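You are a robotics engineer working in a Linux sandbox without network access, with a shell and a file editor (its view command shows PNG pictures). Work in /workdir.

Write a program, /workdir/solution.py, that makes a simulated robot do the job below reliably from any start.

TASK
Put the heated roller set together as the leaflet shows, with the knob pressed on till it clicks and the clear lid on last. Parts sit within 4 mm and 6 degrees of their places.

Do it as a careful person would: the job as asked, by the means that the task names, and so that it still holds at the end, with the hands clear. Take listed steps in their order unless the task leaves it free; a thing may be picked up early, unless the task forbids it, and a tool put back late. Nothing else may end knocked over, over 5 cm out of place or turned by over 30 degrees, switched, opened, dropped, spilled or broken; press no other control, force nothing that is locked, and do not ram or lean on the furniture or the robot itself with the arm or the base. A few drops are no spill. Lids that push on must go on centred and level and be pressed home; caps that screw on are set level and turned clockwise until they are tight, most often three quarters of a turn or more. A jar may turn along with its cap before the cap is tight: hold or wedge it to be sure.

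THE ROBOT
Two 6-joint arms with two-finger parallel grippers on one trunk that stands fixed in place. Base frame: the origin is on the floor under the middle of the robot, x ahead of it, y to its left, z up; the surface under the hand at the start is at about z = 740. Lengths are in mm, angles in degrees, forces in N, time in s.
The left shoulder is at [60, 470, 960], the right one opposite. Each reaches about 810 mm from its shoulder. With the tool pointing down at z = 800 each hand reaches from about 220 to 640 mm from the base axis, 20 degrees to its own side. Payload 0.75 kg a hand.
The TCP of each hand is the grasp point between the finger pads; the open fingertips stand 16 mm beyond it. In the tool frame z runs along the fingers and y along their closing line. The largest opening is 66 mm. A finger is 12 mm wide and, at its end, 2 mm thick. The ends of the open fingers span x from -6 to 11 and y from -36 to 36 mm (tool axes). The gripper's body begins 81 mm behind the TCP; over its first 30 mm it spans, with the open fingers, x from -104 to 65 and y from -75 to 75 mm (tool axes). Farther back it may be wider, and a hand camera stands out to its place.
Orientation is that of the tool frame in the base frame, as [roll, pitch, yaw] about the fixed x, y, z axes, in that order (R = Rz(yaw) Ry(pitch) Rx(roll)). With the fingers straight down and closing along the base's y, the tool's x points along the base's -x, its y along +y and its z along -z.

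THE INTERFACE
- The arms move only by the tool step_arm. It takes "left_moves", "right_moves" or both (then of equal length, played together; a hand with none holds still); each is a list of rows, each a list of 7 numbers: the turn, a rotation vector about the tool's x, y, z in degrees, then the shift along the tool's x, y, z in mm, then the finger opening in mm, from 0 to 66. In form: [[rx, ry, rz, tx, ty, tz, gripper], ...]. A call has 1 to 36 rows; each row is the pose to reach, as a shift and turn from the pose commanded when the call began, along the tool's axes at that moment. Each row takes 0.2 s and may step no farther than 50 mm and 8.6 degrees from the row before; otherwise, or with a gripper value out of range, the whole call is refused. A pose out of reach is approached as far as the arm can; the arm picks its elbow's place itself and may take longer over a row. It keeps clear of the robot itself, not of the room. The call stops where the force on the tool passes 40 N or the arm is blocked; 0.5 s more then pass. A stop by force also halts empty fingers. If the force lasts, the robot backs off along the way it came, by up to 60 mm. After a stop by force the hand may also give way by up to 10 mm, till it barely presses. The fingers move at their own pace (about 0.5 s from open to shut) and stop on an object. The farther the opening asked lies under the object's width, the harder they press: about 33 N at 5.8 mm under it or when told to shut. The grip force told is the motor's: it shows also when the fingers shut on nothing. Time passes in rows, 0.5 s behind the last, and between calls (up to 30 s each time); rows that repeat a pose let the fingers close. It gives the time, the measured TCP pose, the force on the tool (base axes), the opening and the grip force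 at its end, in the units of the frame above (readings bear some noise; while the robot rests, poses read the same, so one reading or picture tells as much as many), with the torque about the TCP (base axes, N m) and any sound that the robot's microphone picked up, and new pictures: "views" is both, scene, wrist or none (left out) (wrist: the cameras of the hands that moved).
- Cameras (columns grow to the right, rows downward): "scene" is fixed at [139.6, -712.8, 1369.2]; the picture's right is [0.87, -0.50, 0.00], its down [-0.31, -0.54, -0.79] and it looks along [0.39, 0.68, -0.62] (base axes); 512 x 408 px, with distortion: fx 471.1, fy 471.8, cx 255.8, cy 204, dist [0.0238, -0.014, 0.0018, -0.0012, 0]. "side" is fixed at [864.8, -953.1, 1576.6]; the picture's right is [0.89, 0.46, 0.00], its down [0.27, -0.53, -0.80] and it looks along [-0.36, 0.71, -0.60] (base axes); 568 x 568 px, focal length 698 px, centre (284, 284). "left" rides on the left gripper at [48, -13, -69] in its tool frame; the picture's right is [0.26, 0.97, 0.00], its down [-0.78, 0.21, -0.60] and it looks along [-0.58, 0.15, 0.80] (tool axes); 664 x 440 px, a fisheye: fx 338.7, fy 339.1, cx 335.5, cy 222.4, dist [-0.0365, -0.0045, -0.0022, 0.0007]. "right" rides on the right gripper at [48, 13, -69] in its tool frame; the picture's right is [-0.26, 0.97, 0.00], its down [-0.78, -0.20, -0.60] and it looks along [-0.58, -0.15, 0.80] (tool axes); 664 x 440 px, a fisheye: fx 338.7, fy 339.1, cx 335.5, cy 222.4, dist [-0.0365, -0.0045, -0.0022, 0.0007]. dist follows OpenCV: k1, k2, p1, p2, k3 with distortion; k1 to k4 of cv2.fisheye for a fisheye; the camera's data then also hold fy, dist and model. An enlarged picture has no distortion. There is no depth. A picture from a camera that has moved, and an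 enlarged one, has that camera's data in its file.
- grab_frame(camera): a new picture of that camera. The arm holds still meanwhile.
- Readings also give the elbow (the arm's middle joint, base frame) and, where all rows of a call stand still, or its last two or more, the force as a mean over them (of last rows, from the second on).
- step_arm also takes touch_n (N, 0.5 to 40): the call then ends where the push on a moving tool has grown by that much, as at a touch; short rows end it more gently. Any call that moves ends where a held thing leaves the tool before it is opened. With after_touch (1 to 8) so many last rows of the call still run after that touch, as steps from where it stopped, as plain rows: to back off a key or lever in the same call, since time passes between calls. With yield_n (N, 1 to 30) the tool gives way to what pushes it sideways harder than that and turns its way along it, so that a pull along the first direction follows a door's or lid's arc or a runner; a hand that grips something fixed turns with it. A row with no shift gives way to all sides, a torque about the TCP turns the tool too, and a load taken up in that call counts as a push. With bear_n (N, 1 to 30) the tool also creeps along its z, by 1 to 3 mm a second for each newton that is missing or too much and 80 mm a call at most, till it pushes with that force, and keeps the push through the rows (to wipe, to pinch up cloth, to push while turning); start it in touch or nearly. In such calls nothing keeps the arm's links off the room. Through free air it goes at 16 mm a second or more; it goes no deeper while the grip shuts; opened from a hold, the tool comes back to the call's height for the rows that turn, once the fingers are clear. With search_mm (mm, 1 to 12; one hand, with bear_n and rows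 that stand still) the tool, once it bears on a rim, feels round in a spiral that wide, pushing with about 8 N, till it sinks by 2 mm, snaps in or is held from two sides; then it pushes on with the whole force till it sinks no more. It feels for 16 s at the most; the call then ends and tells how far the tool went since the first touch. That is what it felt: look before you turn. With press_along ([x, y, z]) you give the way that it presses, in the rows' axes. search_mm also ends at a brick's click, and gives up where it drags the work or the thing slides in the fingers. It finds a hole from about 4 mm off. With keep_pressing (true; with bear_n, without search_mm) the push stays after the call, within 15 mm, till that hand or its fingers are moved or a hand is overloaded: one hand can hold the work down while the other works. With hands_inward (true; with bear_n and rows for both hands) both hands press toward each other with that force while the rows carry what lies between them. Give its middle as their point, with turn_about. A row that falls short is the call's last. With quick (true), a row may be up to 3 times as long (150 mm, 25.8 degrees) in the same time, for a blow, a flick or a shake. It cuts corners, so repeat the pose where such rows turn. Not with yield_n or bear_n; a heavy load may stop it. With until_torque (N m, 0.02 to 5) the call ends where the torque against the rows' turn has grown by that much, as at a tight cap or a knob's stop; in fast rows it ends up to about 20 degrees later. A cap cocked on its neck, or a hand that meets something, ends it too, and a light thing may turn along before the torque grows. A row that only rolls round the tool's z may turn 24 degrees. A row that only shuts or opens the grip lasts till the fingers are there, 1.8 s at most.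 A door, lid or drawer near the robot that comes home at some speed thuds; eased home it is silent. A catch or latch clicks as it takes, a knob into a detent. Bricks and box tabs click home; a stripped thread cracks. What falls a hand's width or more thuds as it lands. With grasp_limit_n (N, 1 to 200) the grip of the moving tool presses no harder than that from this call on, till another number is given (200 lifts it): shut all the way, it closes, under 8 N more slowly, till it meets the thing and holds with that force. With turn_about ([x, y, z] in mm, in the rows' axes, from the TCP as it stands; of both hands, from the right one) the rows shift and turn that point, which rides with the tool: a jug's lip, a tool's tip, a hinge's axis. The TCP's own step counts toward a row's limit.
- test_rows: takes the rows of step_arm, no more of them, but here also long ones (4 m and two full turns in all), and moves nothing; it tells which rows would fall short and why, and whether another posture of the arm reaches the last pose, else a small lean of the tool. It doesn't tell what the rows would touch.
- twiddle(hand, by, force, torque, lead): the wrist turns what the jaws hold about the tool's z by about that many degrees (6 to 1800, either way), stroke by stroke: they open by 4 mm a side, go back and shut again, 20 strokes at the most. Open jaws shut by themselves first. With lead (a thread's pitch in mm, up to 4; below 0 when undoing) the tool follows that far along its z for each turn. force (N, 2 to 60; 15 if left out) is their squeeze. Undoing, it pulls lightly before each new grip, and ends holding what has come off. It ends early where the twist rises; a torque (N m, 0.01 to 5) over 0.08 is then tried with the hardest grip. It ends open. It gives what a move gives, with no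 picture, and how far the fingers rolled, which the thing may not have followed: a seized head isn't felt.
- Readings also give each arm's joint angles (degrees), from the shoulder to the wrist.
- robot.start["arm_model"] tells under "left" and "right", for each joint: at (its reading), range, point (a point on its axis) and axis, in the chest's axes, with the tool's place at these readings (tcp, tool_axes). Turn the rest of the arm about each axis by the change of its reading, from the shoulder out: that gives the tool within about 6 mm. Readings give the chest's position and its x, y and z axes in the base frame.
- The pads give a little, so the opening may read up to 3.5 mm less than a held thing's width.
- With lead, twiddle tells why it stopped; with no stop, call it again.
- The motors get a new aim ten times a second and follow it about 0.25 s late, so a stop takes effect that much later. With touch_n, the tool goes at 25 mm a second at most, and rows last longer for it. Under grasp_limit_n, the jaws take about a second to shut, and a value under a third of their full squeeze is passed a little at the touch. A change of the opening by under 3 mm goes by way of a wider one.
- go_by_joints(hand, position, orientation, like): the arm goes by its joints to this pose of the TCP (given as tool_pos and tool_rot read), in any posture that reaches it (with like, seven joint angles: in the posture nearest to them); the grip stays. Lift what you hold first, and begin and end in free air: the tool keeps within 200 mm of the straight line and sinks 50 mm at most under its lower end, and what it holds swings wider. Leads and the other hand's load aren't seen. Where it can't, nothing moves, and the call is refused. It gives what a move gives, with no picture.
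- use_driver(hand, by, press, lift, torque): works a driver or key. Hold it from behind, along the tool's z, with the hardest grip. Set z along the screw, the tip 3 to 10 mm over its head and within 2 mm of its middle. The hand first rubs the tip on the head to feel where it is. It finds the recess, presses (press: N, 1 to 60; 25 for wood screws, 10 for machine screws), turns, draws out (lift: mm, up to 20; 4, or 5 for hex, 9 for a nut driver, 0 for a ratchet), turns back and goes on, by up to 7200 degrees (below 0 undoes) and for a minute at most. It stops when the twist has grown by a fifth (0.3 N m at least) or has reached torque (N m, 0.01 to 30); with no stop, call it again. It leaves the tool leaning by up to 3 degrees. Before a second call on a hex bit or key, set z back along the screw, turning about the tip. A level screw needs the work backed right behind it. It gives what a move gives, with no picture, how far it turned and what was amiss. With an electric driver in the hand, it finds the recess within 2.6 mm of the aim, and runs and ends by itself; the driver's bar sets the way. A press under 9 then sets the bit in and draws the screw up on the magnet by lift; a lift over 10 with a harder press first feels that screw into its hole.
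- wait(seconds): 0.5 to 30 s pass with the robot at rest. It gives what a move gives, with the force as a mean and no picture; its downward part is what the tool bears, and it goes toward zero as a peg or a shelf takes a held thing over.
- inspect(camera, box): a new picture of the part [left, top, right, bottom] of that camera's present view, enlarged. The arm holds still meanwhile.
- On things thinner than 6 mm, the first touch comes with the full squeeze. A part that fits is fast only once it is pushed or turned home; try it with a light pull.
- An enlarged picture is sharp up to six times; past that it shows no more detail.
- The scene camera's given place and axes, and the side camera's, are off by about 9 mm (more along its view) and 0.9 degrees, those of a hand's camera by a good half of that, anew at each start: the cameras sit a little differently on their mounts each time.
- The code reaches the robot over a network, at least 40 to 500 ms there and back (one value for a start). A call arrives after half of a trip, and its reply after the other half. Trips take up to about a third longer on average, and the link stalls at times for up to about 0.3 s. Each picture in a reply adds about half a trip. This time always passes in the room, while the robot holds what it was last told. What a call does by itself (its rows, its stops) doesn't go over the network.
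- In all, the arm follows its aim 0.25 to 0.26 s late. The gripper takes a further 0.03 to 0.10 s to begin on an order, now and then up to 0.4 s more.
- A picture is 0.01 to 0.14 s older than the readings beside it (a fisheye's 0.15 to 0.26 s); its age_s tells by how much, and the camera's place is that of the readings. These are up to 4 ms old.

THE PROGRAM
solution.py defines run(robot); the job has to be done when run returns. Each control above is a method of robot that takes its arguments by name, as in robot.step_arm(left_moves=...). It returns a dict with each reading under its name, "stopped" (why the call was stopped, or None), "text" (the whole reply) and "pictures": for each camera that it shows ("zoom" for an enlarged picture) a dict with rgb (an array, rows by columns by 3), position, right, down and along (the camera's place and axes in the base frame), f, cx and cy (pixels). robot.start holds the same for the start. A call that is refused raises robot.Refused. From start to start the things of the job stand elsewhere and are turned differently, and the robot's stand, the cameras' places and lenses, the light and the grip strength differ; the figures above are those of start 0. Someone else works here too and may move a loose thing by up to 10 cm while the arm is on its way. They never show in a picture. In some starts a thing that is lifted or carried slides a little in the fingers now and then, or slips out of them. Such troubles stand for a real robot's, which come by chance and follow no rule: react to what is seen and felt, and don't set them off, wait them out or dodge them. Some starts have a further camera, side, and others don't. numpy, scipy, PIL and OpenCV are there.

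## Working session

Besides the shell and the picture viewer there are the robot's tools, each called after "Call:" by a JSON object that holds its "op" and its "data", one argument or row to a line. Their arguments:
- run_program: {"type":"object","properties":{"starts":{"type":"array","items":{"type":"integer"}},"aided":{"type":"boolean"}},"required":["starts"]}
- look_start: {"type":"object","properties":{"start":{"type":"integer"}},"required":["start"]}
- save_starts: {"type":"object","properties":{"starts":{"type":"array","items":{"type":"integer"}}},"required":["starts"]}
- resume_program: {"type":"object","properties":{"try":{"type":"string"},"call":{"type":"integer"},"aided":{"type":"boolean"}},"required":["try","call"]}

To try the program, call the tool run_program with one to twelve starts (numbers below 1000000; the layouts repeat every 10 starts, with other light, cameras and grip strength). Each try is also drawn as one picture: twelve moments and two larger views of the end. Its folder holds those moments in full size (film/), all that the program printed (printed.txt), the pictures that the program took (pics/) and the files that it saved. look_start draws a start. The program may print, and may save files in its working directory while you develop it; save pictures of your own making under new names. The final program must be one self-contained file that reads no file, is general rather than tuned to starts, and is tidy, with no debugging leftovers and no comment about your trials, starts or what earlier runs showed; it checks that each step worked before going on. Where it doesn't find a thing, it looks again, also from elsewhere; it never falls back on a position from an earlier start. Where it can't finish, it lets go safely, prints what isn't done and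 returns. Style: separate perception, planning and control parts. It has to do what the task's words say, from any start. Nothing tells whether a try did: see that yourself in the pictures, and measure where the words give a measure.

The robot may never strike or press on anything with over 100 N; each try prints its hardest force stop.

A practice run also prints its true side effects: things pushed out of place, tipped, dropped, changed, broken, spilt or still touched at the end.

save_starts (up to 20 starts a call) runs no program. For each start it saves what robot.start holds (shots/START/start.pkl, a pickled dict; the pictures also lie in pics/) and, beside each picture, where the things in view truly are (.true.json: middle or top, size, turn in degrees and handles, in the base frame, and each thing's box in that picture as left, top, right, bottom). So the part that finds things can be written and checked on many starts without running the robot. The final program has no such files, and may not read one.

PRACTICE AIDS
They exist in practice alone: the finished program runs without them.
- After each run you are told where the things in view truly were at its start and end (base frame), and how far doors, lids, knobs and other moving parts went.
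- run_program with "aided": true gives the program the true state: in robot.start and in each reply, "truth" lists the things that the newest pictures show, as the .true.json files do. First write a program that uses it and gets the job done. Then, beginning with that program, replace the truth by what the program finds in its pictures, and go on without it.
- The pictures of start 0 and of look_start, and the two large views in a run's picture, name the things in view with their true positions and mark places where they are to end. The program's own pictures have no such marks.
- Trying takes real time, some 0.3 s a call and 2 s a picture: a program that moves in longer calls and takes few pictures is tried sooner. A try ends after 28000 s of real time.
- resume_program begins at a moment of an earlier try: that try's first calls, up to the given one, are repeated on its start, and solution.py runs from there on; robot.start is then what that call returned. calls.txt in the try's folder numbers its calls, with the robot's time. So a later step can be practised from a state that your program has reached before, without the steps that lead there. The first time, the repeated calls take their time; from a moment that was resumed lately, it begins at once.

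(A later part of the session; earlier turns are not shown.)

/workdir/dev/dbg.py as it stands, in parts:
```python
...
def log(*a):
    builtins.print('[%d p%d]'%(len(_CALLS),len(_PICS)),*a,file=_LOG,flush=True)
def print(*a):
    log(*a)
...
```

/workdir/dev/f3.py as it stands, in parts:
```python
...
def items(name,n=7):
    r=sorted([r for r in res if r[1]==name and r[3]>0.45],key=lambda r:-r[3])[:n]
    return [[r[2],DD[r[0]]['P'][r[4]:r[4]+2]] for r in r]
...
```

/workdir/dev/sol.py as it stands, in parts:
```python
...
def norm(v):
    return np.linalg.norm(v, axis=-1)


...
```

Call:
{"op": "run_program", "data": {
  "starts": [22,23,36,37,38,39,40,41]
}}

```text
start 22: the program ran to its end; ended at 1197 s after 552 calls; force stops 0; side effects: none; picture: runs/021_start22/film.png
truly, at the start (base frame, mm): large hair roller middle [328.0, -348.0, 771.0], turned -53.0 degrees; large hair roller middle [315.0, -124.0, 771.0], turned 48.0 degrees; large hair roller middle [397.0, -127.0, 779.0], turned -47.0 degrees; large hair roller middle [518.0, -157.0, 779.0], turned 168.0 degrees; medium hair roller middle [561.0, -386.0, 771.0], turned 136.0 degrees; medium hair roller middle [639.0, -198.0, 779.0], turned -106.0 degrees; medium hair roller middle [500.0, -234.0, 779.0], turned 34.0 degrees; small hair roller middle [389.0, -352.0, 771.0], turned -138.0 degrees; small hair roller middle [507.0, -101.0, 779.0], turned -144.0 degrees; small hair roller middle [605.0, -270.0, 779.0], turned 73.0 degrees; clip rack middle [344.0, 157.0, 761.0], turned -102.0 degrees; claw clip middle [303.0, 377.0, 759.0], turned 80.0 degrees; claw clip middle [353.0, 14.0, 767.0], turned 134.0 degrees; claw clip middle [311.0, -64.0, 759.0], turned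 60.0 degrees; claw clip middle [321.0, 67.0, 759.0], turned 3.0 degrees; clear heater lid middle [567.0, 429.0, 800.0], turned -105.0 degrees
truly, at the end (base frame, mm): large hair roller middle [620.0, 98.0, 824.0], turned -8.0 degrees; large hair roller middle [619.0, 40.0, 824.0], turned 123.0 degrees; large hair roller middle [619.0, -19.0, 824.0], turned -77.0 degrees; large hair roller middle [620.0, 156.0, 824.0], turned -136.0 degrees; medium hair roller middle [566.0, 52.0, 824.0], turned 74.0 degrees; medium hair roller middle [567.0, 159.0, 824.0], turned -31.0 degrees; medium hair roller middle [566.0, 106.0, 824.0], turned -137.0 degrees; small hair roller middle [517.0, 159.0, 824.0], turned -160.0 degrees; small hair roller middle [518.0, 106.0, 824.0], turned -110.0 degrees; small hair roller middle [516.0, 52.0, 824.0], turned 144.0 degrees; clip rack middle [545.0, -12.0, 806.0], turned -91.0 degrees; claw clip middle [511.0, -11.0, 818.0], turned -89.0 degrees; claw clip middle [535.0, -12.0, 818.0], turned -91.0 degrees; claw clip middle [579.0, -13.0, 818.0], turned -90.0 degrees; claw clip middle [556.0, -12.0, 818.0], turned -90.0 degrees; clear heater lid middle [569.0, 69.0, 836.0], turned 90.0 degrees
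setbacks 0 jams 0 [552 p134] The set is put together. [552 p134] real 1120 s

start 23: the program ran to its end; ended at 1354 s after 555 calls; force stops 0; side effects: none; picture: runs/021_start23/film.png
truly, at the start (base frame, mm): large hair roller middle [393.0, 101.0, 779.0], turned 172.0 degrees; large hair roller middle [533.0, -378.0, 758.0], turned -9.0 degrees; large hair roller middle [517.0, -262.0, 779.0], turned -57.0 degrees; large hair roller middle [316.0, -263.0, 771.0], turned 28.0 degrees; medium hair roller middle [613.0, -317.0, 779.0], turned 94.0 degrees; medium hair roller middle [322.0, 71.0, 771.0], turned 79.0 degrees; medium hair roller middle [418.0, -420.0, 771.0], turned 77.0 degrees; small hair roller middle [425.0, -264.0, 779.0], turned 26.0 degrees; small hair roller middle [386.0, -152.0, 779.0], turned 72.0 degrees; small hair roller middle [594.0, -227.0, 779.0], turned 74.0 degrees; clip rack middle [383.0, -17.0, 761.0], turned 0.0 degrees; claw clip middle [312.0, 425.0, 759.0], turned -149.0 degrees; claw clip middle [374.0, 422.0, 767.0], turned 81.0 degrees; claw clip middle [314.0, -92.0, 759.0], turned -146.0 degrees; claw clip middle [321.0, 123.0, 759.0], turned -100.0 degrees; clear heater lid middle [545.0, 338.0, 800.0], turned 0.0 degrees
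truly, at the end (base frame, mm): large hair roller middle [620.0, 39.0, 824.0], turned -83.0 degrees; large hair roller middle [619.0, -18.0, 824.0], turned -138.0 degrees; large hair roller middle [620.0, 97.0, 824.0], turned -27.0 degrees; large hair roller middle [620.0, 154.0, 824.0], turned 57.0 degrees; medium hair roller middle [567.0, 158.0, 824.0], turned -42.0 degrees; medium hair roller middle [566.0, 53.0, 824.0], turned -160.0 degrees; medium hair roller middle [567.0, 106.0, 824.0], turned 78.0 degrees; small hair roller middle [516.0, 52.0, 824.0], turned -20.0 degrees; small hair roller middle [517.0, 106.0, 824.0], turned 115.0 degrees; small hair roller middle [516.0, 159.0, 824.0], turned -122.0 degrees; clip rack middle [545.0, -11.0, 806.0], turned -90.0 degrees; claw clip middle [534.0, -10.0, 818.0], turned 90.0 degrees; claw clip middle [511.0, -11.0, 818.0], turned -90.0 degrees; claw clip middle [578.0, -12.0, 818.0], turned 90.0 degrees; claw clip middle [557.0, -10.0, 818.0], turned 90.0 degrees; clear heater lid middle [569.0, 69.0, 836.0], turned -90.0 degrees
setbacks 0 jams 2 [555 p129] The set is put together. [555 p129] real 1224 s

start 36: the program ran to its end; ended at 1599 s after 749 calls; force stops 0; side effects: none; picture: runs/021_start36/film.png
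truly, at the start (base frame, mm): large hair roller middle [596.0, -99.0, 779.0], turned 159.0 degrees; large hair roller middle [466.0, -189.0, 779.0], turned 179.0 degrees; large hair roller middle [550.0, -351.0, 771.0], turned -153.0 degrees; large hair roller middle [634.0, -373.0, 758.0], turned 4.0 degrees; medium hair roller middle [483.0, -261.0, 779.0], turned 106.0 degrees; medium hair roller middle [501.0, -423.0, 771.0], turned -129.0 degrees; medium hair roller middle [639.0, -154.0, 779.0], turned 22.0 degrees; small hair roller middle [580.0, -214.0, 779.0], turned -84.0 degrees; small hair roller middle [391.0, -146.0, 779.0], turned 32.0 degrees; small hair roller middle [384.0, -67.0, 779.0], turned -165.0 degrees; clip rack middle [338.0, 11.0, 761.0], turned -124.0 degrees; claw clip middle [378.0, 174.0, 767.0], turned -14.0 degrees; claw clip middle [386.0, 257.0, 767.0], turned 22.0 degrees; claw clip middle [341.0, 96.0, 767.0], turned -145.0 degrees; claw clip middle [318.0, 155.0, 759.0], turned -1.0 degrees; clear heater lid middle [536.0, 386.0, 800.0], turned -75.0 degrees
truly, at the end (base frame, mm): large hair roller middle [620.0, 98.0, 824.0], turned -96.0 degrees; large hair roller middle [620.0, 39.0, 824.0], turned 179.0 degrees; large hair roller middle [621.0, -18.0, 824.0], turned -11.0 degrees; large hair roller middle [621.0, 155.0, 824.0], turned 50.0 degrees; medium hair roller middle [568.0, 105.0, 824.0], turned 162.0 degrees; medium hair roller middle [568.0, 52.0, 824.0], turned 171.0 degrees; medium hair roller middle [567.0, 158.0, 824.0], turned 128.0 degrees; small hair roller middle [517.0, 157.0, 824.0], turned -71.0 degrees; small hair roller middle [517.0, 106.0, 824.0], turned 77.0 degrees; small hair roller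 middle [518.0, 51.0, 824.0], turned -150.0 degrees; clip rack middle [546.0, -12.0, 806.0], turned 90.0 degrees; claw clip middle [556.0, -11.0, 818.0], turned -90.0 degrees; claw clip middle [535.0, -13.0, 818.0], turned 90.0 degrees; claw clip middle [512.0, -110.0, 762.0], turned -109.0 degrees; claw clip middle [579.0, -13.0, 818.0], turned -90.0 degrees; clear heater lid middle [536.0, 386.0, 800.0], turned -75.0 degrees
setbacks 7 jams 4 [749 p232] Not in place: 1 x clip, 1 x lid [749 p232] real 1520 s

start 37: the program ran to its end; ended at 1084 s after 525 calls; force stops 0; side effects: none; picture: runs/021_start37/film.png
truly, at the start (base frame, mm): large hair roller middle [557.0, -194.0, 779.0], turned 77.0 degrees; large hair roller middle [484.0, -176.0, 779.0], turned -34.0 degrees; large hair roller middle [435.0, -265.0, 779.0], turned -62.0 degrees; large hair roller middle [723.0, -153.0, 758.0], turned -82.0 degrees; medium hair roller middle [309.0, -118.0, 771.0], turned 172.0 degrees; medium hair roller middle [314.0, -346.0, 755.0], turned 133.0 degrees; medium hair roller middle [537.0, -306.0, 779.0], turned 135.0 degrees; small hair roller middle [570.0, -410.0, 771.0], turned 80.0 degrees; small hair roller middle [359.0, -111.0, 779.0], turned -166.0 degrees; small hair roller middle [627.0, -256.0, 779.0], turned 19.0 degrees; clip rack middle [383.0, -17.0, 761.0], turned 0.0 degrees; claw clip middle [390.0, 338.0, 767.0], turned -7.0 degrees; claw clip middle [303.0, -23.0, 759.0], turned 74.0 degrees; claw clip middle [477.0, -112.0, 767.0], turned 93.0 degrees; claw clip middle [542.0, -101.0, 767.0], turned -27.0 degrees; clear heater lid middle [548.0, 362.0, 800.0], turned -83.0 degrees
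truly, at the end (base frame, mm): large hair roller middle [620.0, 39.0, 824.0], turned 152.0 degrees; large hair roller middle [619.0, -19.0, 824.0], turned 70.0 degrees; large hair roller middle [620.0, 97.0, 824.0], turned -2.0 degrees; large hair roller middle [620.0, 155.0, 824.0], turned 167.0 degrees; medium hair roller middle [567.0, 51.0, 824.0], turned 172.0 degrees; medium hair roller middle [567.0, 158.0, 824.0], turned -100.0 degrees; medium hair roller middle [567.0, 105.0, 824.0], turned -135.0 degrees; small hair roller middle [518.0, 105.0, 824.0], turned 50.0 degrees; small hair roller middle [518.0, 52.0, 824.0], turned -166.0 degrees; small hair roller middle [517.0, 158.0, 824.0], turned -176.0 degrees; clip rack middle [546.0, -11.0, 806.0], turned -90.0 degrees; claw clip middle [513.0, -12.0, 818.0], turned -90.0 degrees; claw clip middle [558.0, -12.0, 818.0], turned -90.0 degrees; claw clip middle [579.0, -12.0, 818.0], turned 90.0 degrees; claw clip middle [536.0, -10.0, 818.0], turned -90.0 degrees; clear heater lid middle [569.0, 69.0, 836.0], turned -90.0 degrees
setbacks 0 jams 0 [525 p127] The set is put together. [525 p127] real 1051 s

start 38: the program ran to its end; ended at 1204 s after 623 calls; force stops 0; side effects: none; picture: runs/021_start38/film.png
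truly, at the start (base frame, mm): large hair roller middle [651.0, -162.0, 779.0], turned 70.0 degrees; large hair roller middle [410.0, -305.0, 779.0], turned 86.0 degrees; large hair roller middle [525.0, -99.0, 779.0], turned -67.0 degrees; large hair roller middle [422.0, -370.0, 771.0], turned -123.0 degrees; medium hair roller middle [452.0, -119.0, 779.0], turned -28.0 degrees; medium hair roller middle [469.0, -216.0, 779.0], turned 106.0 degrees; medium hair roller middle [564.0, -346.0, 771.0], turned 154.0 degrees; small hair roller middle [312.0, 74.0, 771.0], turned -79.0 degrees; small hair roller middle [573.0, -270.0, 779.0], turned -177.0 degrees; small hair roller middle [313.0, -209.0, 771.0], turned 135.0 degrees; clip rack middle [368.0, -52.0, 761.0], turned -109.0 degrees; claw clip middle [342.0, 434.0, 767.0], turned 15.0 degrees; claw clip middle [372.0, 52.0, 767.0], turned 5.0 degrees; claw clip middle [345.0, 286.0, 767.0], turned -70.0 degrees; claw clip middle [577.0, 228.0, 767.0], turned 178.0 degrees; clear heater lid middle [545.0, 338.0, 800.0], turned 0.0 degrees
truly, at the end (base frame, mm): large hair roller middle [619.0, 155.0, 824.0], turned -140.0 degrees; large hair roller middle [620.0, -20.0, 824.0], turned -124.0 degrees; large hair roller middle [621.0, 39.0, 824.0], turned -82.0 degrees; large hair roller middle [621.0, 97.0, 824.0], turned -95.0 degrees; medium hair roller middle [567.0, 52.0, 824.0], turned 2.0 degrees; medium hair roller middle [567.0, 158.0, 824.0], turned 180.0 degrees; medium hair roller middle [568.0, 105.0, 824.0], turned -116.0 degrees; small hair roller middle [517.0, 53.0, 824.0], turned 56.0 degrees; small hair roller middle [517.0, 157.0, 824.0], turned -117.0 degrees; small hair roller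 middle [516.0, 105.0, 824.0], turned -138.0 degrees; clip rack middle [545.0, -12.0, 806.0], turned 90.0 degrees; claw clip middle [534.0, -11.0, 818.0], turned -89.0 degrees; claw clip middle [578.0, -11.0, 818.0], turned -90.0 degrees; claw clip middle [556.0, -12.0, 818.0], turned -91.0 degrees; claw clip middle [510.0, -11.0, 818.0], turned 90.0 degrees; clear heater lid middle [569.0, 69.0, 836.0], turned -90.0 degrees
setbacks 1 jams 0 [623 p166] The set is put together. [623 p166] real 1173 s

start 39: the program ran to its end; ended at 1242 s after 548 calls; force stops 0; side effects: none; picture: runs/021_start39/film.png
truly, at the start (base frame, mm): large hair roller middle [430.0, -126.0, 779.0], turned -117.0 degrees; large hair roller middle [314.0, -259.0, 771.0], turned -6.0 degrees; large hair roller middle [587.0, -280.0, 779.0], turned 13.0 degrees; large hair roller middle [585.0, -221.0, 779.0], turned 13.0 degrees; medium hair roller middle [435.0, -352.0, 771.0], turned 146.0 degrees; medium hair roller middle [407.0, -51.0, 779.0], turned 96.0 degrees; medium hair roller middle [328.0, -358.0, 771.0], turned -67.0 degrees; small hair roller middle [323.0, -3.0, 771.0], turned -176.0 degrees; small hair roller middle [500.0, -296.0, 779.0], turned 151.0 degrees; small hair roller middle [514.0, -112.0, 779.0], turned -6.0 degrees; clip rack middle [372.0, 63.0, 761.0], turned -110.0 degrees; claw clip middle [421.0, 242.0, 767.0], turned -146.0 degrees; claw clip middle [379.0, 360.0, 767.0], turned -172.0 degrees; claw clip middle [321.0, 391.0, 759.0], turned 100.0 degrees; claw clip middle [320.0, 221.0, 759.0], turned 171.0 degrees; clear heater lid middle [565.0, 356.0, 800.0], turned -99.0 degrees
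truly, at the end (base frame, mm): large hair roller middle [620.0, 39.0, 824.0], turned -101.0 degrees; large hair roller middle [621.0, 97.0, 824.0], turned 25.0 degrees; large hair roller middle [621.0, 155.0, 824.0], turned 148.0 degrees; large hair roller middle [620.0, -19.0, 824.0], turned 73.0 degrees; medium hair roller middle [568.0, 105.0, 824.0], turned -168.0 degrees; medium hair roller middle [568.0, 52.0, 824.0], turned 139.0 degrees; medium hair roller middle [568.0, 158.0, 824.0], turned -51.0 degrees; small hair roller middle [516.0, 52.0, 824.0], turned -84.0 degrees; small hair roller middle [518.0, 158.0, 824.0], turned 152.0 degrees; small hair roller middle [518.0, 105.0, 824.0], turned 39.0 degrees; clip rack middle [546.0, -13.0, 806.0], turned -90.0 degrees; claw clip middle [513.0, -13.0, 818.0], turned -90.0 degrees; claw clip middle [557.0, -13.0, 818.0], turned -90.0 degrees; claw clip middle [536.0, -13.0, 818.0], turned -90.0 degrees; claw clip middle [580.0, -13.0, 818.0], turned 90.0 degrees; clear heater lid middle [570.0, 69.0, 836.0], turned -90.0 degrees
setbacks 0 jams 0 [548 p130] The set is put together. [548 p130] real 1152 s

start 40: the program ran to its end; ended at 1495 s after 705 calls; force stops 0; side effects: none; picture: runs/021_start40/film.png
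truly, at the start (base frame, mm): large hair roller middle [561.0, -350.0, 771.0], turned -102.0 degrees; large hair roller middle [729.0, -191.0, 758.0], turned -101.0 degrees; large hair roller middle [455.0, -190.0, 779.0], turned -10.0 degrees; large hair roller middle [443.0, -368.0, 771.0], turned 4.0 degrees; medium hair roller middle [641.0, -239.0, 779.0], turned -177.0 degrees; medium hair roller middle [321.0, 186.0, 771.0], turned 23.0 degrees; medium hair roller middle [563.0, -238.0, 779.0], turned 49.0 degrees; small hair roller middle [320.0, -216.0, 771.0], turned -49.0 degrees; small hair roller middle [371.0, -369.0, 752.0], turned 10.0 degrees; small hair roller middle [601.0, -166.0, 779.0], turned -5.0 degrees; clip rack middle [407.0, -106.0, 761.0], turned -96.0 degrees; claw clip middle [371.0, 124.0, 767.0], turned 3.0 degrees; claw clip middle [327.0, 53.0, 759.0], turned -104.0 degrees; claw clip middle [578.0, 267.0, 767.0], turned 130.0 degrees; claw clip middle [408.0, 36.0, 767.0], turned -127.0 degrees; clear heater lid middle [546.0, 384.0, 800.0], turned -179.0 degrees
truly, at the end (base frame, mm): large hair roller middle [621.0, -19.0, 824.0], turned -162.0 degrees; large hair roller middle [620.0, 155.0, 824.0], turned -67.0 degrees; large hair roller middle [620.0, 40.0, 824.0], turned -24.0 degrees; large hair roller middle [620.0, 97.0, 824.0], turned -101.0 degrees; medium hair roller middle [567.0, 105.0, 824.0], turned -87.0 degrees; medium hair roller middle [568.0, 51.0, 824.0], turned -113.0 degrees; medium hair roller middle [568.0, 158.0, 824.0], turned 139.0 degrees; small hair roller middle [518.0, 105.0, 824.0], turned 40.0 degrees; small hair roller middle [517.0, 159.0, 824.0], turned 179.0 degrees; small hair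 roller middle [518.0, 53.0, 824.0], turned 55.0 degrees; clip rack middle [545.0, -13.0, 806.0], turned -90.0 degrees; claw clip middle [579.0, -14.0, 818.0], turned -90.0 degrees; claw clip middle [557.0, -14.0, 818.0], turned -90.0 degrees; claw clip middle [512.0, -12.0, 818.0], turned 91.0 degrees; claw clip middle [535.0, -12.0, 818.0], turned 90.0 degrees; clear heater lid middle [546.0, 384.0, 800.0], turned -179.0 degrees
setbacks 7 jams 0 [705 p211] Not in place: 1 x rack, 1 x lid [705 p211] real 1390 s

start 41: the program ran to its end; ended at 1240 s after 569 calls; force stops 0; side effects: none; picture: runs/021_start41/film.png
truly, at the start (base frame, mm): large hair roller middle [726.0, -198.0, 758.0], turned -92.0 degrees; large hair roller middle [366.0, -304.0, 779.0], turned -31.0 degrees; large hair roller middle [600.0, -100.0, 779.0], turned 134.0 degrees; large hair roller middle [399.0, -125.0, 779.0], turned -85.0 degrees; medium hair roller middle [427.0, -351.0, 771.0], turned -17.0 degrees; medium hair roller middle [614.0, -371.0, 771.0], turned 151.0 degrees; medium hair roller middle [584.0, -296.0, 779.0], turned 22.0 degrees; small hair roller middle [306.0, -100.0, 752.0], turned -87.0 degrees; small hair roller middle [368.0, -365.0, 771.0], turned 24.0 degrees; small hair roller middle [444.0, -249.0, 779.0], turned 7.0 degrees; clip rack middle [397.0, 36.0, 761.0], turned 165.0 degrees; claw clip middle [374.0, 137.0, 767.0], turned -107.0 degrees; claw clip middle [307.0, -18.0, 749.0], turned 91.0 degrees; claw clip middle [310.0, 127.0, 759.0], turned 67.0 degrees; claw clip middle [321.0, 296.0, 759.0], turned -11.0 degrees; clear heater lid middle [550.0, 375.0, 800.0], turned -64.0 degrees
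truly, at the end (base frame, mm): large hair roller middle [621.0, 155.0, 824.0], turned -85.0 degrees; large hair roller middle [620.0, 39.0, 824.0], turned 43.0 degrees; large hair roller middle [620.0, 96.0, 824.0], turned -151.0 degrees; large hair roller middle [620.0, -19.0, 824.0], turned -115.0 degrees; medium hair roller middle [567.0, 105.0, 824.0], turned 42.0 degrees; medium hair roller middle [567.0, 157.0, 824.0], turned 166.0 degrees; medium hair roller middle [567.0, 52.0, 824.0], turned -38.0 degrees; small hair roller middle [517.0, 105.0, 824.0], turned 126.0 degrees; small hair roller middle [517.0, 159.0, 824.0], turned 39.0 degrees; small hair roller middle [517.0, 53.0, 824.0], turned -37.0 degrees; clip rack middle [546.0, -12.0, 806.0], turned -90.0 degrees; claw clip middle [535.0, -13.0, 818.0], turned -91.0 degrees; claw clip middle [557.0, -12.0, 818.0], turned -87.0 degrees; claw clip middle [512.0, -11.0, 818.0], turned -91.0 degrees; claw clip middle [578.0, -13.0, 818.0], turned 90.0 degrees; clear heater lid middle [569.0, 69.0, 836.0], turned -90.0 degrees
setbacks 1 jams 0 [569 p170] The set is put together. [569 p170] real 1178 s
```

```bash
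cd /workdir/runs/021_start36; n=$(grep -n 'plan 10 ' log.txt | head -1 | cut -d: -f1); tail -n +$n log.txt | grep -v 'over \|  at ' | cut -c1-190 | head -170
```

```text
[364 p97] plan 10 rack at [344  14 760] 0.6 direct
[367 p98] pick rack at [344  14 760] right lean 38 [-1.  -1.5 -0.2 -2.   0.1 -0.4] 0.99
[370 p98]   width 3.1 [-0.7  0.7 -0.9  0.2  0.4 -0.4]
[372 p99]   hold [-1.2  0.2  2.1 -0.4 -0.8  0. ] 0.81 w 3.1
[375 p100]   hold [ 1.1  0.1 -0.7 -0.3  1.1  0.3] 0.74 w 3.1
[375 p100]   heater [-0.2 -0.   0.3  0.   0.1  0.1]
[380 p100]   WIGGLE [ 0.3 -0.2  4.7 -0.1  0.   0.1]
[381 p100]   WIGGLE [ 0.2  0.1  3.7 -0.1 -0.1 -0.1]
[383 p100]   WIGGLE [ 0.5 -0.1  2.6 -0.2 -0.2 -0.3]
[384 p100]   JAM 2.9
[387 p101]   hold [-1.3 -0.1 -0.5 -0.5 -4.5  0.6] 0.73 w 3.1
[387 p101]   heater [0.2 0.3 0.3 0.  0.1 0.1]
[392 p101]   WIGGLE [ 1.9  1.1  7.5  0.1 -0.3  0.2]
[393 p101]   WIGGLE [ 2.1  1.   7.6  0.  -0.4  0.2]
[394 p101]   WIGGLE [ 2.8  1.1  7.5  0.1 -0.6  0.2]
[394 p101]   JAM 7.5
[397 p102]   hold [-0.1 -0.  -0.2 -0.1 -0.3  0.1] 0.84 w 3.1
[397 p102]   heater [0.1 0.5 0.2 0.  0.1 0.1]
[401 p102]   WIGGLE [ 1.7  1.7  8.   0.2 -0.4  0.3]
[402 p102]   WIGGLE [ 1.5  1.8  8.2  0.3 -0.3  0. ]
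[403 p102]   WIGGLE [ 1.2  3.   7.9  0.7 -0.6  0.2]
[403 p102]   JAM 7.9
[406 p103]   hold [-0.  -0.   0.1 -0.  -0.   0.1] 0.83 w 3.1
[406 p103]   heater [0.6 0.5 0.3 0.  0.1 0.1]
[409 p103]   WIGGLE [ 1.7  1.4  7.9  0.2 -0.3  0. ]
[410 p103]   WIGGLE [ 2.   1.8  7.8  0.4 -0.4  0.1]
[411 p103]   WIGGLE [ 2.6  1.7  7.8  0.5 -0.7  0.2]
[411 p103]   JAM 7.8
[414 p104]   hold [-0.  -0.  -0.1  0.1 -0.1  0.1] 0.85 w 3.1
[414 p104]   heater [0.1 0.5 0.2 0.  0.1 0.2]
[420 p105]   heater [0.8 0.7 0.  0.  0.  0.2]
[420 p105]   left [1.6 1.4 1.4] 0.93
[420 p105] plan 11 clip at [346  99 765] 2.0 direct
[423 p106] pick clip at [346  99 765] right lean 57 [-0.9 -0.4  0.9 -0.3  0.3 -1.7] 0.64
[426 p106]   width 17.9 [ 0.2  0.8  1.2  0.2  0.2 -0.1]
[428 p107]   hold [-0.3 -0.3 -0.3 -0.9 -0.9  0. ] 0.77 w 17.9
[430 p107] TEXT heard: thud | stopped in row 10 (right hand): the held thing left the tool; the commanded pose is now the measured one
[430 p107] SETBACK: 11 stopped in row 10 (right hand): the held thing left the tool; the commanded pose is now the measured one
[457 p119] stock lid at [541 390 797] t0 0.93; clip at [391 260 766] t1 0.99; clip at [384 177 765] t1 0.80; clip at [324 158 757] t3 0.76; clip at [ 521 -102  767] t0 0.57; knob at [331 237
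[457 p119] plan 11 clip at [324 158 757] 1.5 direct
[460 p120] pick clip at [324 158 757] right lean 60 [-1.6  0.1  0.9  0.8  1.   0.6] 0.80
[463 p120]   width 17.7 [ 0.6  0.3  1.   0.1 -0.3 -0. ]
[465 p121]       [ 0.3  0.5 -0.1 -0.3 -0.5 -1.3] 0.67 -> 0.72
[465 p121]   hold [-0.2 -0.7  0.2  0.9 -0.4 -0.1] 0.67 w 17.7
[468 p122]   hold [ 0.7 -1.2 -0.4  2.1 -4.  -4.2] 0.79 w 17.7
[468 p122]   heater [ 0.5  0.5  0.2  0.  -0.   0.1]
[470 p123]   hold [-0.2 -0.2  0.6 -0.1  0.3 -0.5] 0.83 w 17.7
[470 p123]   heater [ 0.3  0.1  0.   0.  -0.   0.1]
[478 p124]   heater [ 0.4  0.4  0.  -0.  -0.   0.1]
[478 p124]   left [1.1 1.1 0.8] 0.93
[478 p124] plan 12 clip at [ 521 -102  767] 1.1 direct
[487 p130] examined clip at [ 521 -102  767] [-0.   1.1  2.3 -4.3  2.7 -1.1] t5 0.41
[487 p130] SETBACK: 12 the clip at [ 521 -101  769] isn't as it seemed
[514 p142] stock lid at [541 390 798] t0 0.93; clip at [391 261 766] t1 0.94; clip at [384 178 766] t0 0.92; clip at [ 521 -104  766] t28 0.68; knob at [330 237 752] t80 0.96 [12, 13, 14, 15
[514 p142] plan 12 clip at [384 178 766] 1.8 direct
[516 p143] pick clip at [384 178 766] left lean 57 [-0.4 -1.3  0.5 -0.3  0.6 -0.5] 0.82
[526 p143]   width 17.7 [-1.   1.  -0.2  0.5  0.3  0. ]
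[528 p144]   hold [-1.1  0.7 -0.3  0.2 -2.4 -1.1] 0.78 w 17.7
[530 p145]   hold [ 0.3  0.1  0.5 -0.2  1.9 -0.2] 0.72 w 17.7
[530 p145]   heater [-0.4 -0.5  0.1  0.   0.  -0. ]
[538 p145]   WIGGLE [ 1.3 -0.2 13.7  0.  -0.3  0.1]
[540 p145]   WIGGLE [ 1.8 -2.   4.  -0.5 -0.4  0. ]
[541 p145]   WIGGLE [ 2.2 -1.2  4.  -0.6 -0.5  0.2]
[545 p146]   heater [-0.3 -0.6  0.1 -0.  -0.   0. ]
[545 p146]   left [1.1 1.  0.7] 0.79
[545 p146] plan 13 clip at [391 261 766] 1.1 direct
[548 p147] pick clip at [391 261 766] left lean 51 [-0.  -0.5  0.   0.5  1.   0.7] 0.93
[553 p147]   width 17.7 [ 1.2 -0.5 -0.1 -0.  -0.4 -0. ]
[555 p148]   hold [-0.3  0.5 -0.1  0.5 -1.9 -0.8] 0.81 w 17.7
[558 p149]   hold [ 0.6  0.  -0.6  0.3  1.4  0.1] 0.75 w 17.7
[558 p149]   heater [-0.5 -0.2  0.1  0.   0.1 -0. ]
[563 p149]   WIGGLE [ 1.  -1.5  1.9 -0.5 -0.4  0.2]
[566 p150]   heater [-0.3 -0.3  0.2  0.   0.1 -0.1]
[566 p150]   left [2.  1.6 1.2] 0.67
[566 p150] plan 14 clip at [ 521 -104  766] inf False
[576 p156] examined clip at [ 521 -104  766] [ -1.2   1.1   2.2  28.6 -14.9   3.8] t6 0.44
[576 p156] SETBACK: 14 the clip at [ 520 -103  768] isn't as it seemed
[601 p168] stock lid at [541 390 798] t0 0.81; knob at [331 237 751] t83 0.91 [14, 15, 16]
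[601 p168] SETBACK: 14 no clip is to be seen
[626 p180] stock lid at [541 390 798] t0 0.92; knob at [331 236 750] t83 0.93 [14, 15, 16]
[626 p180] SETBACK: 14 no clip is to be seen
[653 p192] stock lid at [541 391 798] t0 0.93; clip at [ 518 -113  768] t5 0.64; knob at [330 237 753] t81 0.93 [14, 15, 16]
[653 p192] plan 14 clip at [ 518 -113  768] 0.7 direct
[663 p198] examined clip at [ 518 -113  768] [ 2.3  7.7  1.  12.  -4.9 -1.1] t8 0.52
[663 p198] plan 14 clip at [ 521 -105  769] 0.7 direct
[665 p199] pick clip at [ 521 -105  769] right lean 39 [ 2.2  1.1 -0.1  0.9  2.8 -1.3] 0.25
[665 p199] SETBACK: 14 the clip at [ 521 -105  769] isn't there
[690 p211] stock lid at [541 390 798] t0 0.81; knob at [331 237 751] t83 0.93 [14, 15, 16]
[690 p211] SETBACK: 14 no clip is to be seen
[715 p223] stock lid at [541 390 797] t0 0.93; knob at [331 237 752] t83 0.88 [14, 15, 16]
[715 p223] plan 15 knob at [331 237 752] 1.6 direct
[725 p229] examined knob at [331 237 752] [-1.2  0.2  1.7  3.3 -0.8 -0.5] t84 0.84
[725 p229] plan 15 knob at [330 237 753] 1.3 direct
[728 p230] pick knob at [330 237 753] left lean 33 [-1.5 -0.4  0.6  0.1  0.5  0.6] 0.84
[734 p230]   width 25.7 [-0.5  0.2 -0.   0.  -0.   0.1]
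[736 p231]   hold [ 1.  -0.1 -2.  -0.2  0.9 -0.3] 0.92 w 25.7
[739 p232]   hold [ 0.5  0.  -0.   0.1 -1.8  0.1] 0.96 w 25.7
[739 p232]   heater [ 0.2 -0.3 -0.1 -0.   0.   0. ]
[742 p232]   WIGGLE [-0.3 -0.3  4.6 -0.  -0.1 -0. ]
[744 p232] TEXT heard: snap
[749 p232] Not in place: 1 x clip, 1 x lid
[749 p232] real 1520 s
```

```bash
cd /workdir/runs/021_start40; grep -n 'SETBACK\|stock' log.txt | cut -c1-260; n=$(grep -n 'plan 15 ' log.txt | head -1 | cut -d: -f1); tail -n +$n log.txt | grep -v 'over \|  at ' | cut -c1-190 | head -70; grep -n SETBACK ../021_start38/log.txt ../021_start41/log.txt
```

```text
6:[84 p40] SETBACK: 3 the large roller at [ 445 -176  766] isn't as it seemed
7:[109 p52] stock lid at [542 384 800] t0 0.77; large roller at [ 556 -351  770] t1 0.87; large roller at [ 438 -369  770] t1 0.96; large roller at [ 384 -177  779] t1 0.78; large roller at [ 725 -191  757] t90 0.76; medium roller at [ 558 -238  779] t1 0.88; 
258:[574 p151] SETBACK: 16 a part has left its place
259:[602 p163] stock lid at [541 384 799] t0 0.80 [10, 16]
260:[602 p163] SETBACK: 10 no rack is to be seen
261:[627 p175] stock lid at [542 384 800] t0 0.84 [10, 16]
262:[627 p175] SETBACK: 10 no rack is to be seen
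263:[652 p187] stock lid at [542 384 800] t0 0.78 [10, 16]
264:[652 p187] SETBACK: 10 no rack is to be seen
265:[679 p199] stock lid at [541 384 799] t0 0.80 [10, 16]
266:[679 p199] SETBACK: 10 no rack is to be seen
267:[704 p211] stock lid at [541 384 800] t0 0.83 [10, 16]
268:[704 p211] SETBACK: 10 no rack is to be seen
[524 p133] plan 15 knob at [327 309 753] 0.7 direct
[534 p139] examined knob at [327 309 753] [  0.1   0.5   1.   11.1   7.1 -19. ] t28 0.82
[534 p139] plan 15 knob at [327 310 754] 0.1 direct
[538 p140] pick knob at [327 310 754] left lean 19 [ 0.3 -1.5  0.6  1.  -0.2  0.6] 0.93
[542 p140]   width 25.5 [-0.1  0.8 -0.8  0.2 -0.2 -0. ]
[544 p141]   hold [-1.7 -0.2  1.1 -0.1 -0.3  0. ] 0.85 w 25.5
[547 p142]   hold [-0.3 -0.1  0.6  0.2 -0.9 -0.1] 0.95 w 25.5
[547 p142]   heater [ 0.  -0.   0.1  0.   0.  -0. ]
[556 p142] TEXT heard: snap
[556 p142]   press 6 [ 1.  -0.7 -1.3] [ 1.9 -0.2  9.8]
[565 p145]   all 3 [0.9 0.2 2.3] 0.76
[565 p145]   all 1 [0.9 0.3 2.9] 0.57
[565 p145]   all 2 [1.4 0.7 2. ] 0.60
[565 p145]   all 0 [1.4 0.4 3. ] 0.67
[565 p145]   all 4 [1.9 0.8 3.3] 0.68
[565 p145]   all 6 [0.6 1.  2.5] 0.58
[565 p145]   all 5 [0.8 1.  2.8] 0.61
[565 p145]   all 9 [1.1 0.7 1.6] 0.68
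[565 p145]   all 8 [1.3 0.9 4.3] 0.72
[565 p145]   all 7 [0.8 0.4 0.7] 0.71
[565 p145]   all 13 [0.8 0.7 1. ] 0.72
[565 p145]   all 11 [2.6 1.1 1.8] 0.92
[565 p145]   all 12 [2.6 0.9 0.7] 0.65
[565 p145]   all 14 [1.2 0.7 0.5] 0.68
[565 p145]   all 10 [2.8 2.2 5.5] 0.93
[574 p151]   all again [1.6 3.  0.6] 0.94
[574 p151] SETBACK: 16 a part has left its place
[602 p163] stock lid at [541 384 799] t0 0.80 [10, 16]
[602 p163] SETBACK: 10 no rack is to be seen
[627 p175] stock lid at [542 384 800] t0 0.84 [10, 16]
[627 p175] SETBACK: 10 no rack is to be seen
[652 p187] stock lid at [542 384 800] t0 0.78 [10, 16]
[652 p187] SETBACK: 10 no rack is to be seen
[679 p199] stock lid at [541 384 799] t0 0.80 [10, 16]
[679 p199] SETBACK: 10 no rack is to be seen
[704 p211] stock lid at [541 384 800] t0 0.83 [10, 16]
[704 p211] SETBACK: 10 no rack is to be seen
[705 p211] Not in place: 1 x rack, 1 x lid
[705 p211] real 1390 s
../021_start38/log.txt:222:[533 p132] SETBACK: 15 the knob at [355 -41 738] isn't as it seemed
../021_start41/log.txt:43:[154 p54] SETBACK: 1 the large roller at [378 -71 768] isn't as it seemed
```

```bash
cd /workdir/dev; export OMP_NUM_THREADS=1; sed -n '/plan 10 /,/plan 11 /p' ../runs/021_start36/log.txt | grep 'over \|  at \|JAM'; python3 tr.py 21 36 99 100 101 125n 127n 129n
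```

```text
[378 p100]   over [-0.1 -0.4 -1.1 -0.2  0.   0. ] 49.0
[379 p100]   at 0 [ 0.3 -0.3  5.1 -0.2 -0.1  0. ]
[382 p100]   at 0 [ 0.1 -0.4  2.9 -0.3 -0.2 -0. ]
[384 p100]   at -3 [ 1.1  0.   2.9 -0.1 -0.3 -0.2]
[384 p100]   JAM 2.9
[390 p101]   over [ 0.1  0.1  1.  -0.2  0.3  0. ] 42.0
[391 p101]   at 0 [ 1.1  0.3  7.2 -0.  -0.2 -0.2]
[394 p101]   JAM 7.5
[399 p102]   over [0.6 0.2 0.7 0.1 0.1 0.2] 41.0
[400 p102]   at 0 [ 2.3  1.7  8.3  0.4 -0.4  0.3]
[403 p102]   JAM 7.9
[407 p103]   over [ 0.2  0.6  1.1 -0.   0.1  0. ] 40.0
[408 p103]   at 0 [ 2.   2.   8.1  0.5 -0.5 -0. ]
[411 p103]   JAM 7.8
[415 p104]   over [ 0.1  0.7  1.   0.1 -0.2  0.2] 43.0
[416 p104]   at 0 [-0.1  0.1  2.  -0.2  0.   0.2]
[417 p104]   at 0 [ 0.3  0.6  1.7  0.1 -0.2  0. ]
```

View /workdir/dev/m.png

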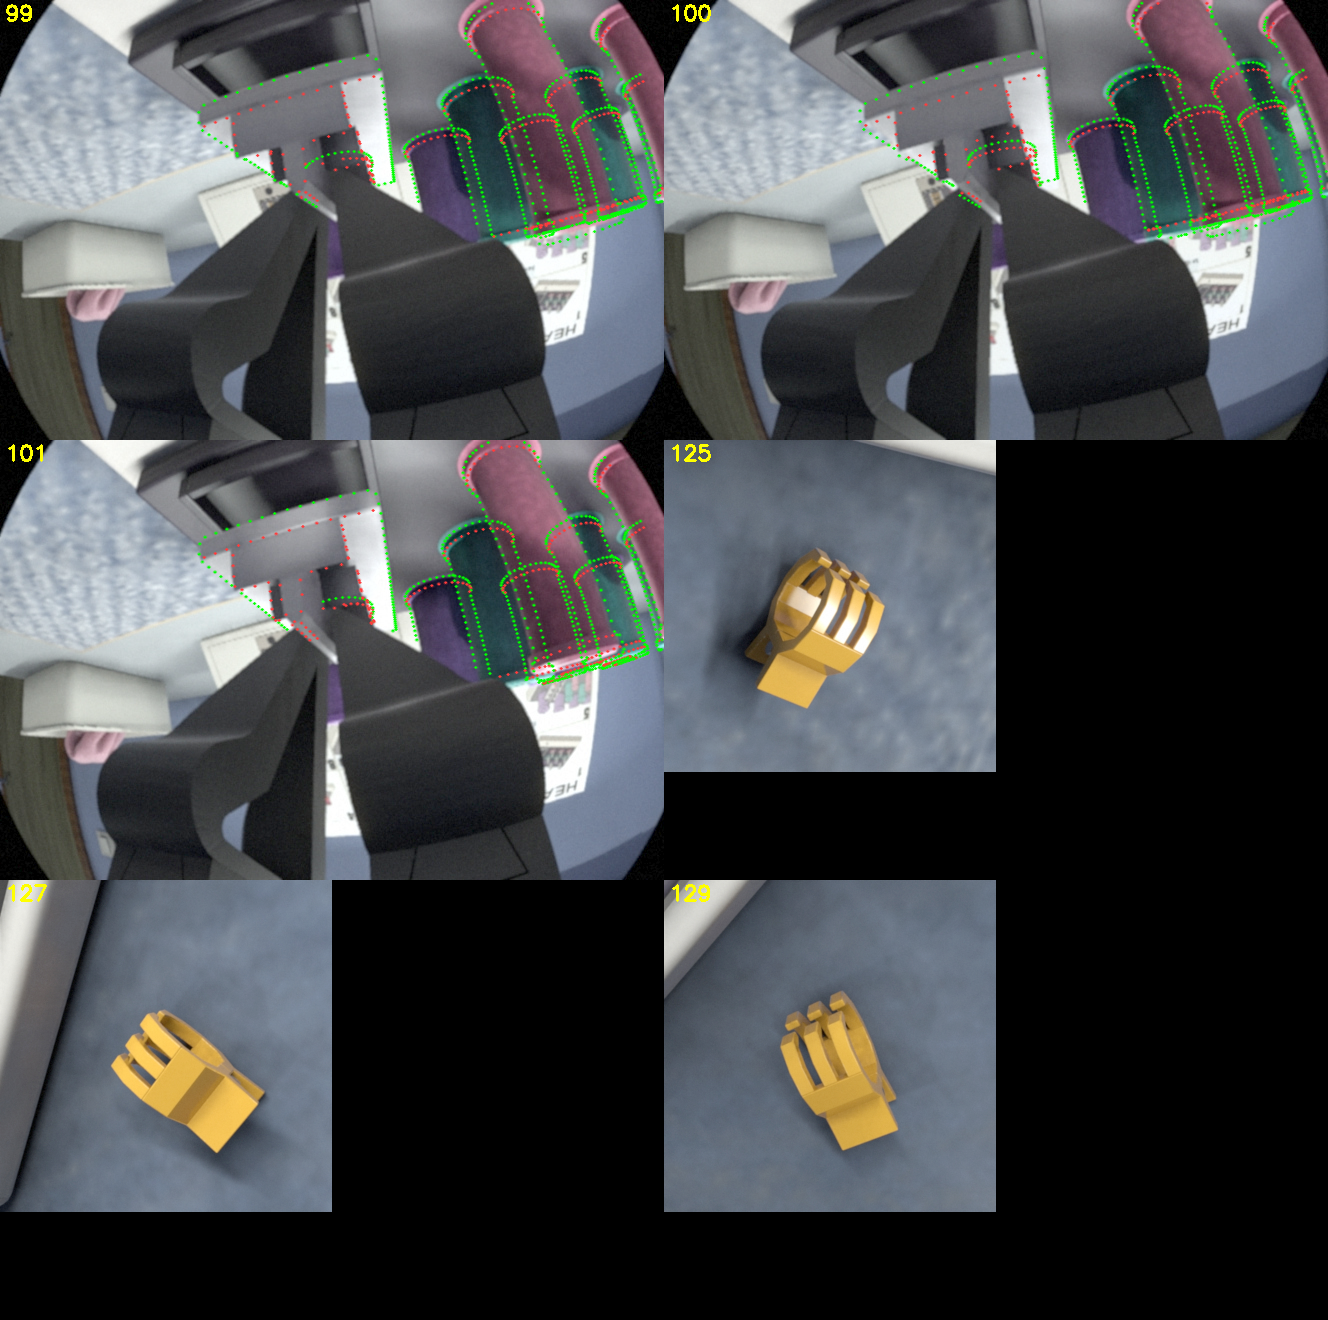

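```bash
cd /workdir/dev; cat > st2.py <<'E'
import sys,glob,re,numpy as np,collections
np.set_printoptions(suppress=True,precision=1,linewidth=200)
K=collections.defaultdict(list); J=collections.Counter(); W=collections.Counter(); N=collections.Counter()
for r in sys.argv[1:]:
  for d in sorted(glob.glob('/workdir/runs/%03d_start*'%int(r))):
    L=open(d+'/log.txt').read().split('\n'); kind=None; last=None
    num=lambda l:[float(x) for x in re.findall(r'-?\d+\.\d*',l.split(']',1)[1])]
    for l in L:
        m=re.search(r'\] plan \d+ (\w+)',l)
        if m: kind=m.group(1)
        if re.search('  at |WIGGLE',l): last=num(l)[-6:]
        if 'WIGGLE' in l: W[kind]+=1
        if 'JAM' in l: J[kind]+=1
        if '  left [' in l: K[kind].append(last[:3]+num(l)); N[kind]+=1
for k,v in K.items():
    v=np.array(v); print(k,N[k],'jams',J[k],'wig',W[k],'stop height',np.percentile(v[:,2],[0,10,50,90,100]),'left z',np.percentile(v[:,4],[50,90,100]),'xy',np.percentile(v[:,3],[50,90,100]),'turn',np.percentile(v[:,5],[50,90,100]))
E
python3 st2.py 19 20; echo; python3 st2.py 21; for r in 20 21; do grep -h '  all 10' ../runs/0${r}_start*/log.txt; done; grep -h -B12 JAM ../runs/021_start23/log.txt | cut -c1-150
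```

```text
0 74 jams 4 wig 24 stop height [-0.7  0.   0.6  1.4  1.9] left z [0.6 1.3 1.6] xy [0.8 1.7 2.5] turn [0.6 2.4 3. ]
1 14 jams 0 wig 6 stop height [-0.4  0.1  0.9  2.   3.7] left z [0.7 1.2 2.1] xy [0.8 1.9 2. ] turn [0.5 1.  1.3]
2 10 jams 1 wig 6 stop height [-4.4 -0.3  1.   1.8  2. ] left z [0.8 1.  1. ] xy [1.4 5.9 7.6] turn [0.5 0.9 2.3]
3 4 jams 3 wig 8 stop height [0.5 0.5 0.6 0.8 0.9] left z [0.8 1.  1.1] xy [0.9 1.6 1.7] turn [0.8 1.2 1.4]
large 32 jams 0 wig 7 stop height [-0.3  0.   0.6  1.6  6.8] left z [0.1 0.3 0.4] xy [0.7 1.  1.1] turn [0.3 0.6 0.9]
medium 24 jams 0 wig 2 stop height [-0.4 -0.3  0.4  1.6  2. ] left z [0.6 1.5 1.7] xy [0.9 1.8 2.1] turn [0.9 2.7 3.3]
small 24 jams 0 wig 13 stop height [-0.5 -0.1  1.2  7.4 10.9] left z [0.5 1.2 1.6] xy [1.1 1.8 1.9] turn [1.1 2.7 3.1]
rack 8 jams 1 wig 9 stop height [0.1 0.2 0.3 0.7 0.8] left z [0.8 1.  1. ] xy [0.7 1.7 2.3] turn [0.6 1.  1.1]
clip 32 jams 1 wig 13 stop height [-0.5  0.5  0.9  1.4  1.9] left z [0.9 1.2 1.5] xy [0.9 1.3 2. ] turn [0.6 0.8 1.2]
lid 8 jams 0 wig 1 stop height [-0.9 -0.8  0.5  0.7  0.8] left z [0.2 0.5 0.7] xy [0.5 1.  1.7] turn [0.3 0.4 0.4]

large 32 jams 0 wig 2 stop height [-0.3 -0.2  0.1  1.1  8.8] left z [0.2 0.4 0.6] xy [0.6 1.1 1.5] turn [0.3 0.7 1.1]
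medium 24 jams 0 wig 1 stop height [-0.3 -0.   0.3  1.3  1.9] left z [0.9 1.5 1.8] xy [1.2 1.8 2. ] turn [1.1 3.  3.5]
small 24 jams 0 wig 2 stop height [0.  0.1 0.4 1.  1.2] left z [0.7 1.4 4.5] xy [1.1 1.9 2.8] turn [1.5 3.  3.5]
rack 8 jams 4 wig 16 stop height [0.4 0.5 1.6 2.  2. ] left z [0.8 1.  1.4] xy [1.3 1.7 1.8] turn [0.9 1.3 1.4]
clip 31 jams 2 wig 12 stop height [0.5 0.6 0.9 1.6 2.2] left z [1.  1.3 1.7] xy [0.9 2.  8.5] turn [0.8 1.2 2. ]
lid 6 jams 0 wig 1 stop height [0.  0.2 0.7 1.6 1.8] left z [0.1 0.2 0.2] xy [0.5 1.  1.1] turn [0.3 0.3 0.4]
[536 p135]   all 10 [0.6 0.1 0.2] 0.76
[583 p130]   all 10 [2.  2.6 3.9] 0.87
[671 p167]   all 10 [2.8 1.9 4.8] 0.85
[570 p149]   all 10 [2.7 2.8 0.9] 0.85
[565 p133]   all 10 [2.1 1.3 1.2] 0.83
[553 p131]   all 10 [1.7 3.7 0.7] 0.83
[596 p141]   all 10 [1.9 0.7 3.4] 0.84
[604 p138]   all 10 [1.1 2.2 4.3] 0.79
[518 p124]   all 10 [2.7 2.8 1.2] 0.90
[530 p125]   all 10 [0.6 1.1 0.4] 0.79
[502 p123]   all 10 [1.7 2.2 3.9] 0.80
[593 p156]   all 10 [2.7 1.5 5.9] 0.90
[522 p126]   all 10 [1.9 1.7 3.1] 0.85
[565 p145]   all 10 [2.8 2.2 5.5] 0.93
[539 p160]   all 10 [3.9 1.1 0.4] 0.87
[385 p96] plan 12 clip at [318 121 759] 3.8 direct
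[389 p97] pick clip at [318 121 759] left lean 46 [-0.1 -0.5 -0.3 -0.9  0.   0.8] 0.92
[397 p97]   width 17.5 [ 0.5 -0.6 -0.4 -0.1  0.  -0.2]
[399 p98]       [-0.4  0.  -0.3  0.4 -1.2 -0.8] 0.78 -> 0.84
[399 p98]   hold [ 0.3  0.3 -1.   0.3 -1.1  0.3] 0.78 w 17.5
[402 p99]   hold [ 0.1  0.   0.3  0.5  1.1 -0.3] 0.82 w 17.5
[402 p99]   heater [ 0.1  0.1  0.1  0.   0.  -0.2]
[408 p99]   over [-0.  -0.2  3.1  0.4  0.2  0.1] 29.0
[409 p99]   at 14 [ 1.1 -0.6 20.9 -0.6 -0.3 -0. ]
[410 p99]   WIGGLE [ 0.8 -1.1 20.7 -0.1 -0.3  0.1]
[411 p99]   WIGGLE [ 1.6 -0.9 22.4 -0.6 -0.5  0.2]
[412 p99]   WIGGLE [ 0.7 -1.1 23.1 -0.5 -0.3  0. ]
[412 p99]   JAM 23.1
[415 p100]   hold [ 0.3 -0.1 -0.4  0.1  0.7  0.2] 0.72 w 17.5
[415 p100]   heater [ 0.1  0.   0.1  0.   0.  -0.1]
[420 p100]   over [ 0.2  0.3 -0.4  0.4 -0.1 -0.1] 31.0
[421 p100]   at 14 [-1.   0.6 11.8  0.3  0.  -0.3]
[422 p100]   at 0 [ 1.1 -1.6  4.6 -0.2 -0.4 -0.2]
[423 p100]   WIGGLE [ 0.6 -1.3  3.5 -0.1 -0.3 -0. ]
[424 p100]   WIGGLE [-0.  -1.1  3.1 -0.4 -0.3 -0. ]
[425 p100]   WIGGLE [ 0.6 -2.7  3.6 -0.7 -0.4 -0.3]
[426 p100]   at -3 [ 1.2 -3.1  4.4 -0.5 -0.5 -0.2]
[426 p100]   JAM 4.4
```

```bash
cd /workdir/runs; python3 - <<'E'
import glob,re,numpy as np
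for d in sorted(glob.glob('019_*')+glob.glob('020_*')+glob.glob('021_*')):
    L=open(d+'/log.txt').read().split('\n'); out=[]; n=0; kind=''; picks=0
    for l in L:
        m=re.search(r'\] pick (\w+).*lean (\d+)',l)
        if m: kind=m.group(1)+m.group(2); n=0; picks+=1
        if '  hold ' in l:
            n+=1; v=[float(x) for x in re.findall(r'-?\d+\.\d*',l.split(']',1)[1])]
            if np.linalg.norm(v[:3])>4.5: out.append('%d:%s#%d %.0f'%(picks,kind,n,np.linalg.norm(v[:3])))
        if 'SETBACK' in l and ('left the tool' in l or 'slipped' in l): out.append('%d:%s#%d OUT'%(picks,kind,n+1))
    print(d,picks,out)
E
```

```text
019_start21 24 ['14:small25#2 5']
019_start24 26 ['2:large1#1 13', '9:medium1#1 19', '11:medium11#1 5']
019_start26 24 []
019_start27 24 ['18:rack47#1 6']
019_start28 24 []
019_start29 23 ['3:large0#1 12', '3:large0#2 11', '20:clip45#2 6']
020_start20 27 []
020_start25 27 ['26:lid22#2 6']
020_start30 26 ['6:medium21#2 OUT', '9:large30#1 27', '15:small45#1 6', '26:lid30#2 8']
020_start31 24 ['9:medium51#2 16']
020_start32 24 []
020_start33 23 ['16:rack45#2 5']
020_start34 28 ['2:large0#2 5', '3:large45#2 13', '12:medium12#2 9', '19:clip27#2 8', '19:clip27#3 8', '19:clip27#5 8', '28:lid49#2 7']
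020_start35 27 []
021_start22 23 []
021_start23 23 []
021_start36 23 ['1:large52#1 23', '18:clip57#2 OUT']
021_start37 23 []
021_start38 24 []
021_start39 22 []
021_start40 24 []
021_start41 24 []
```

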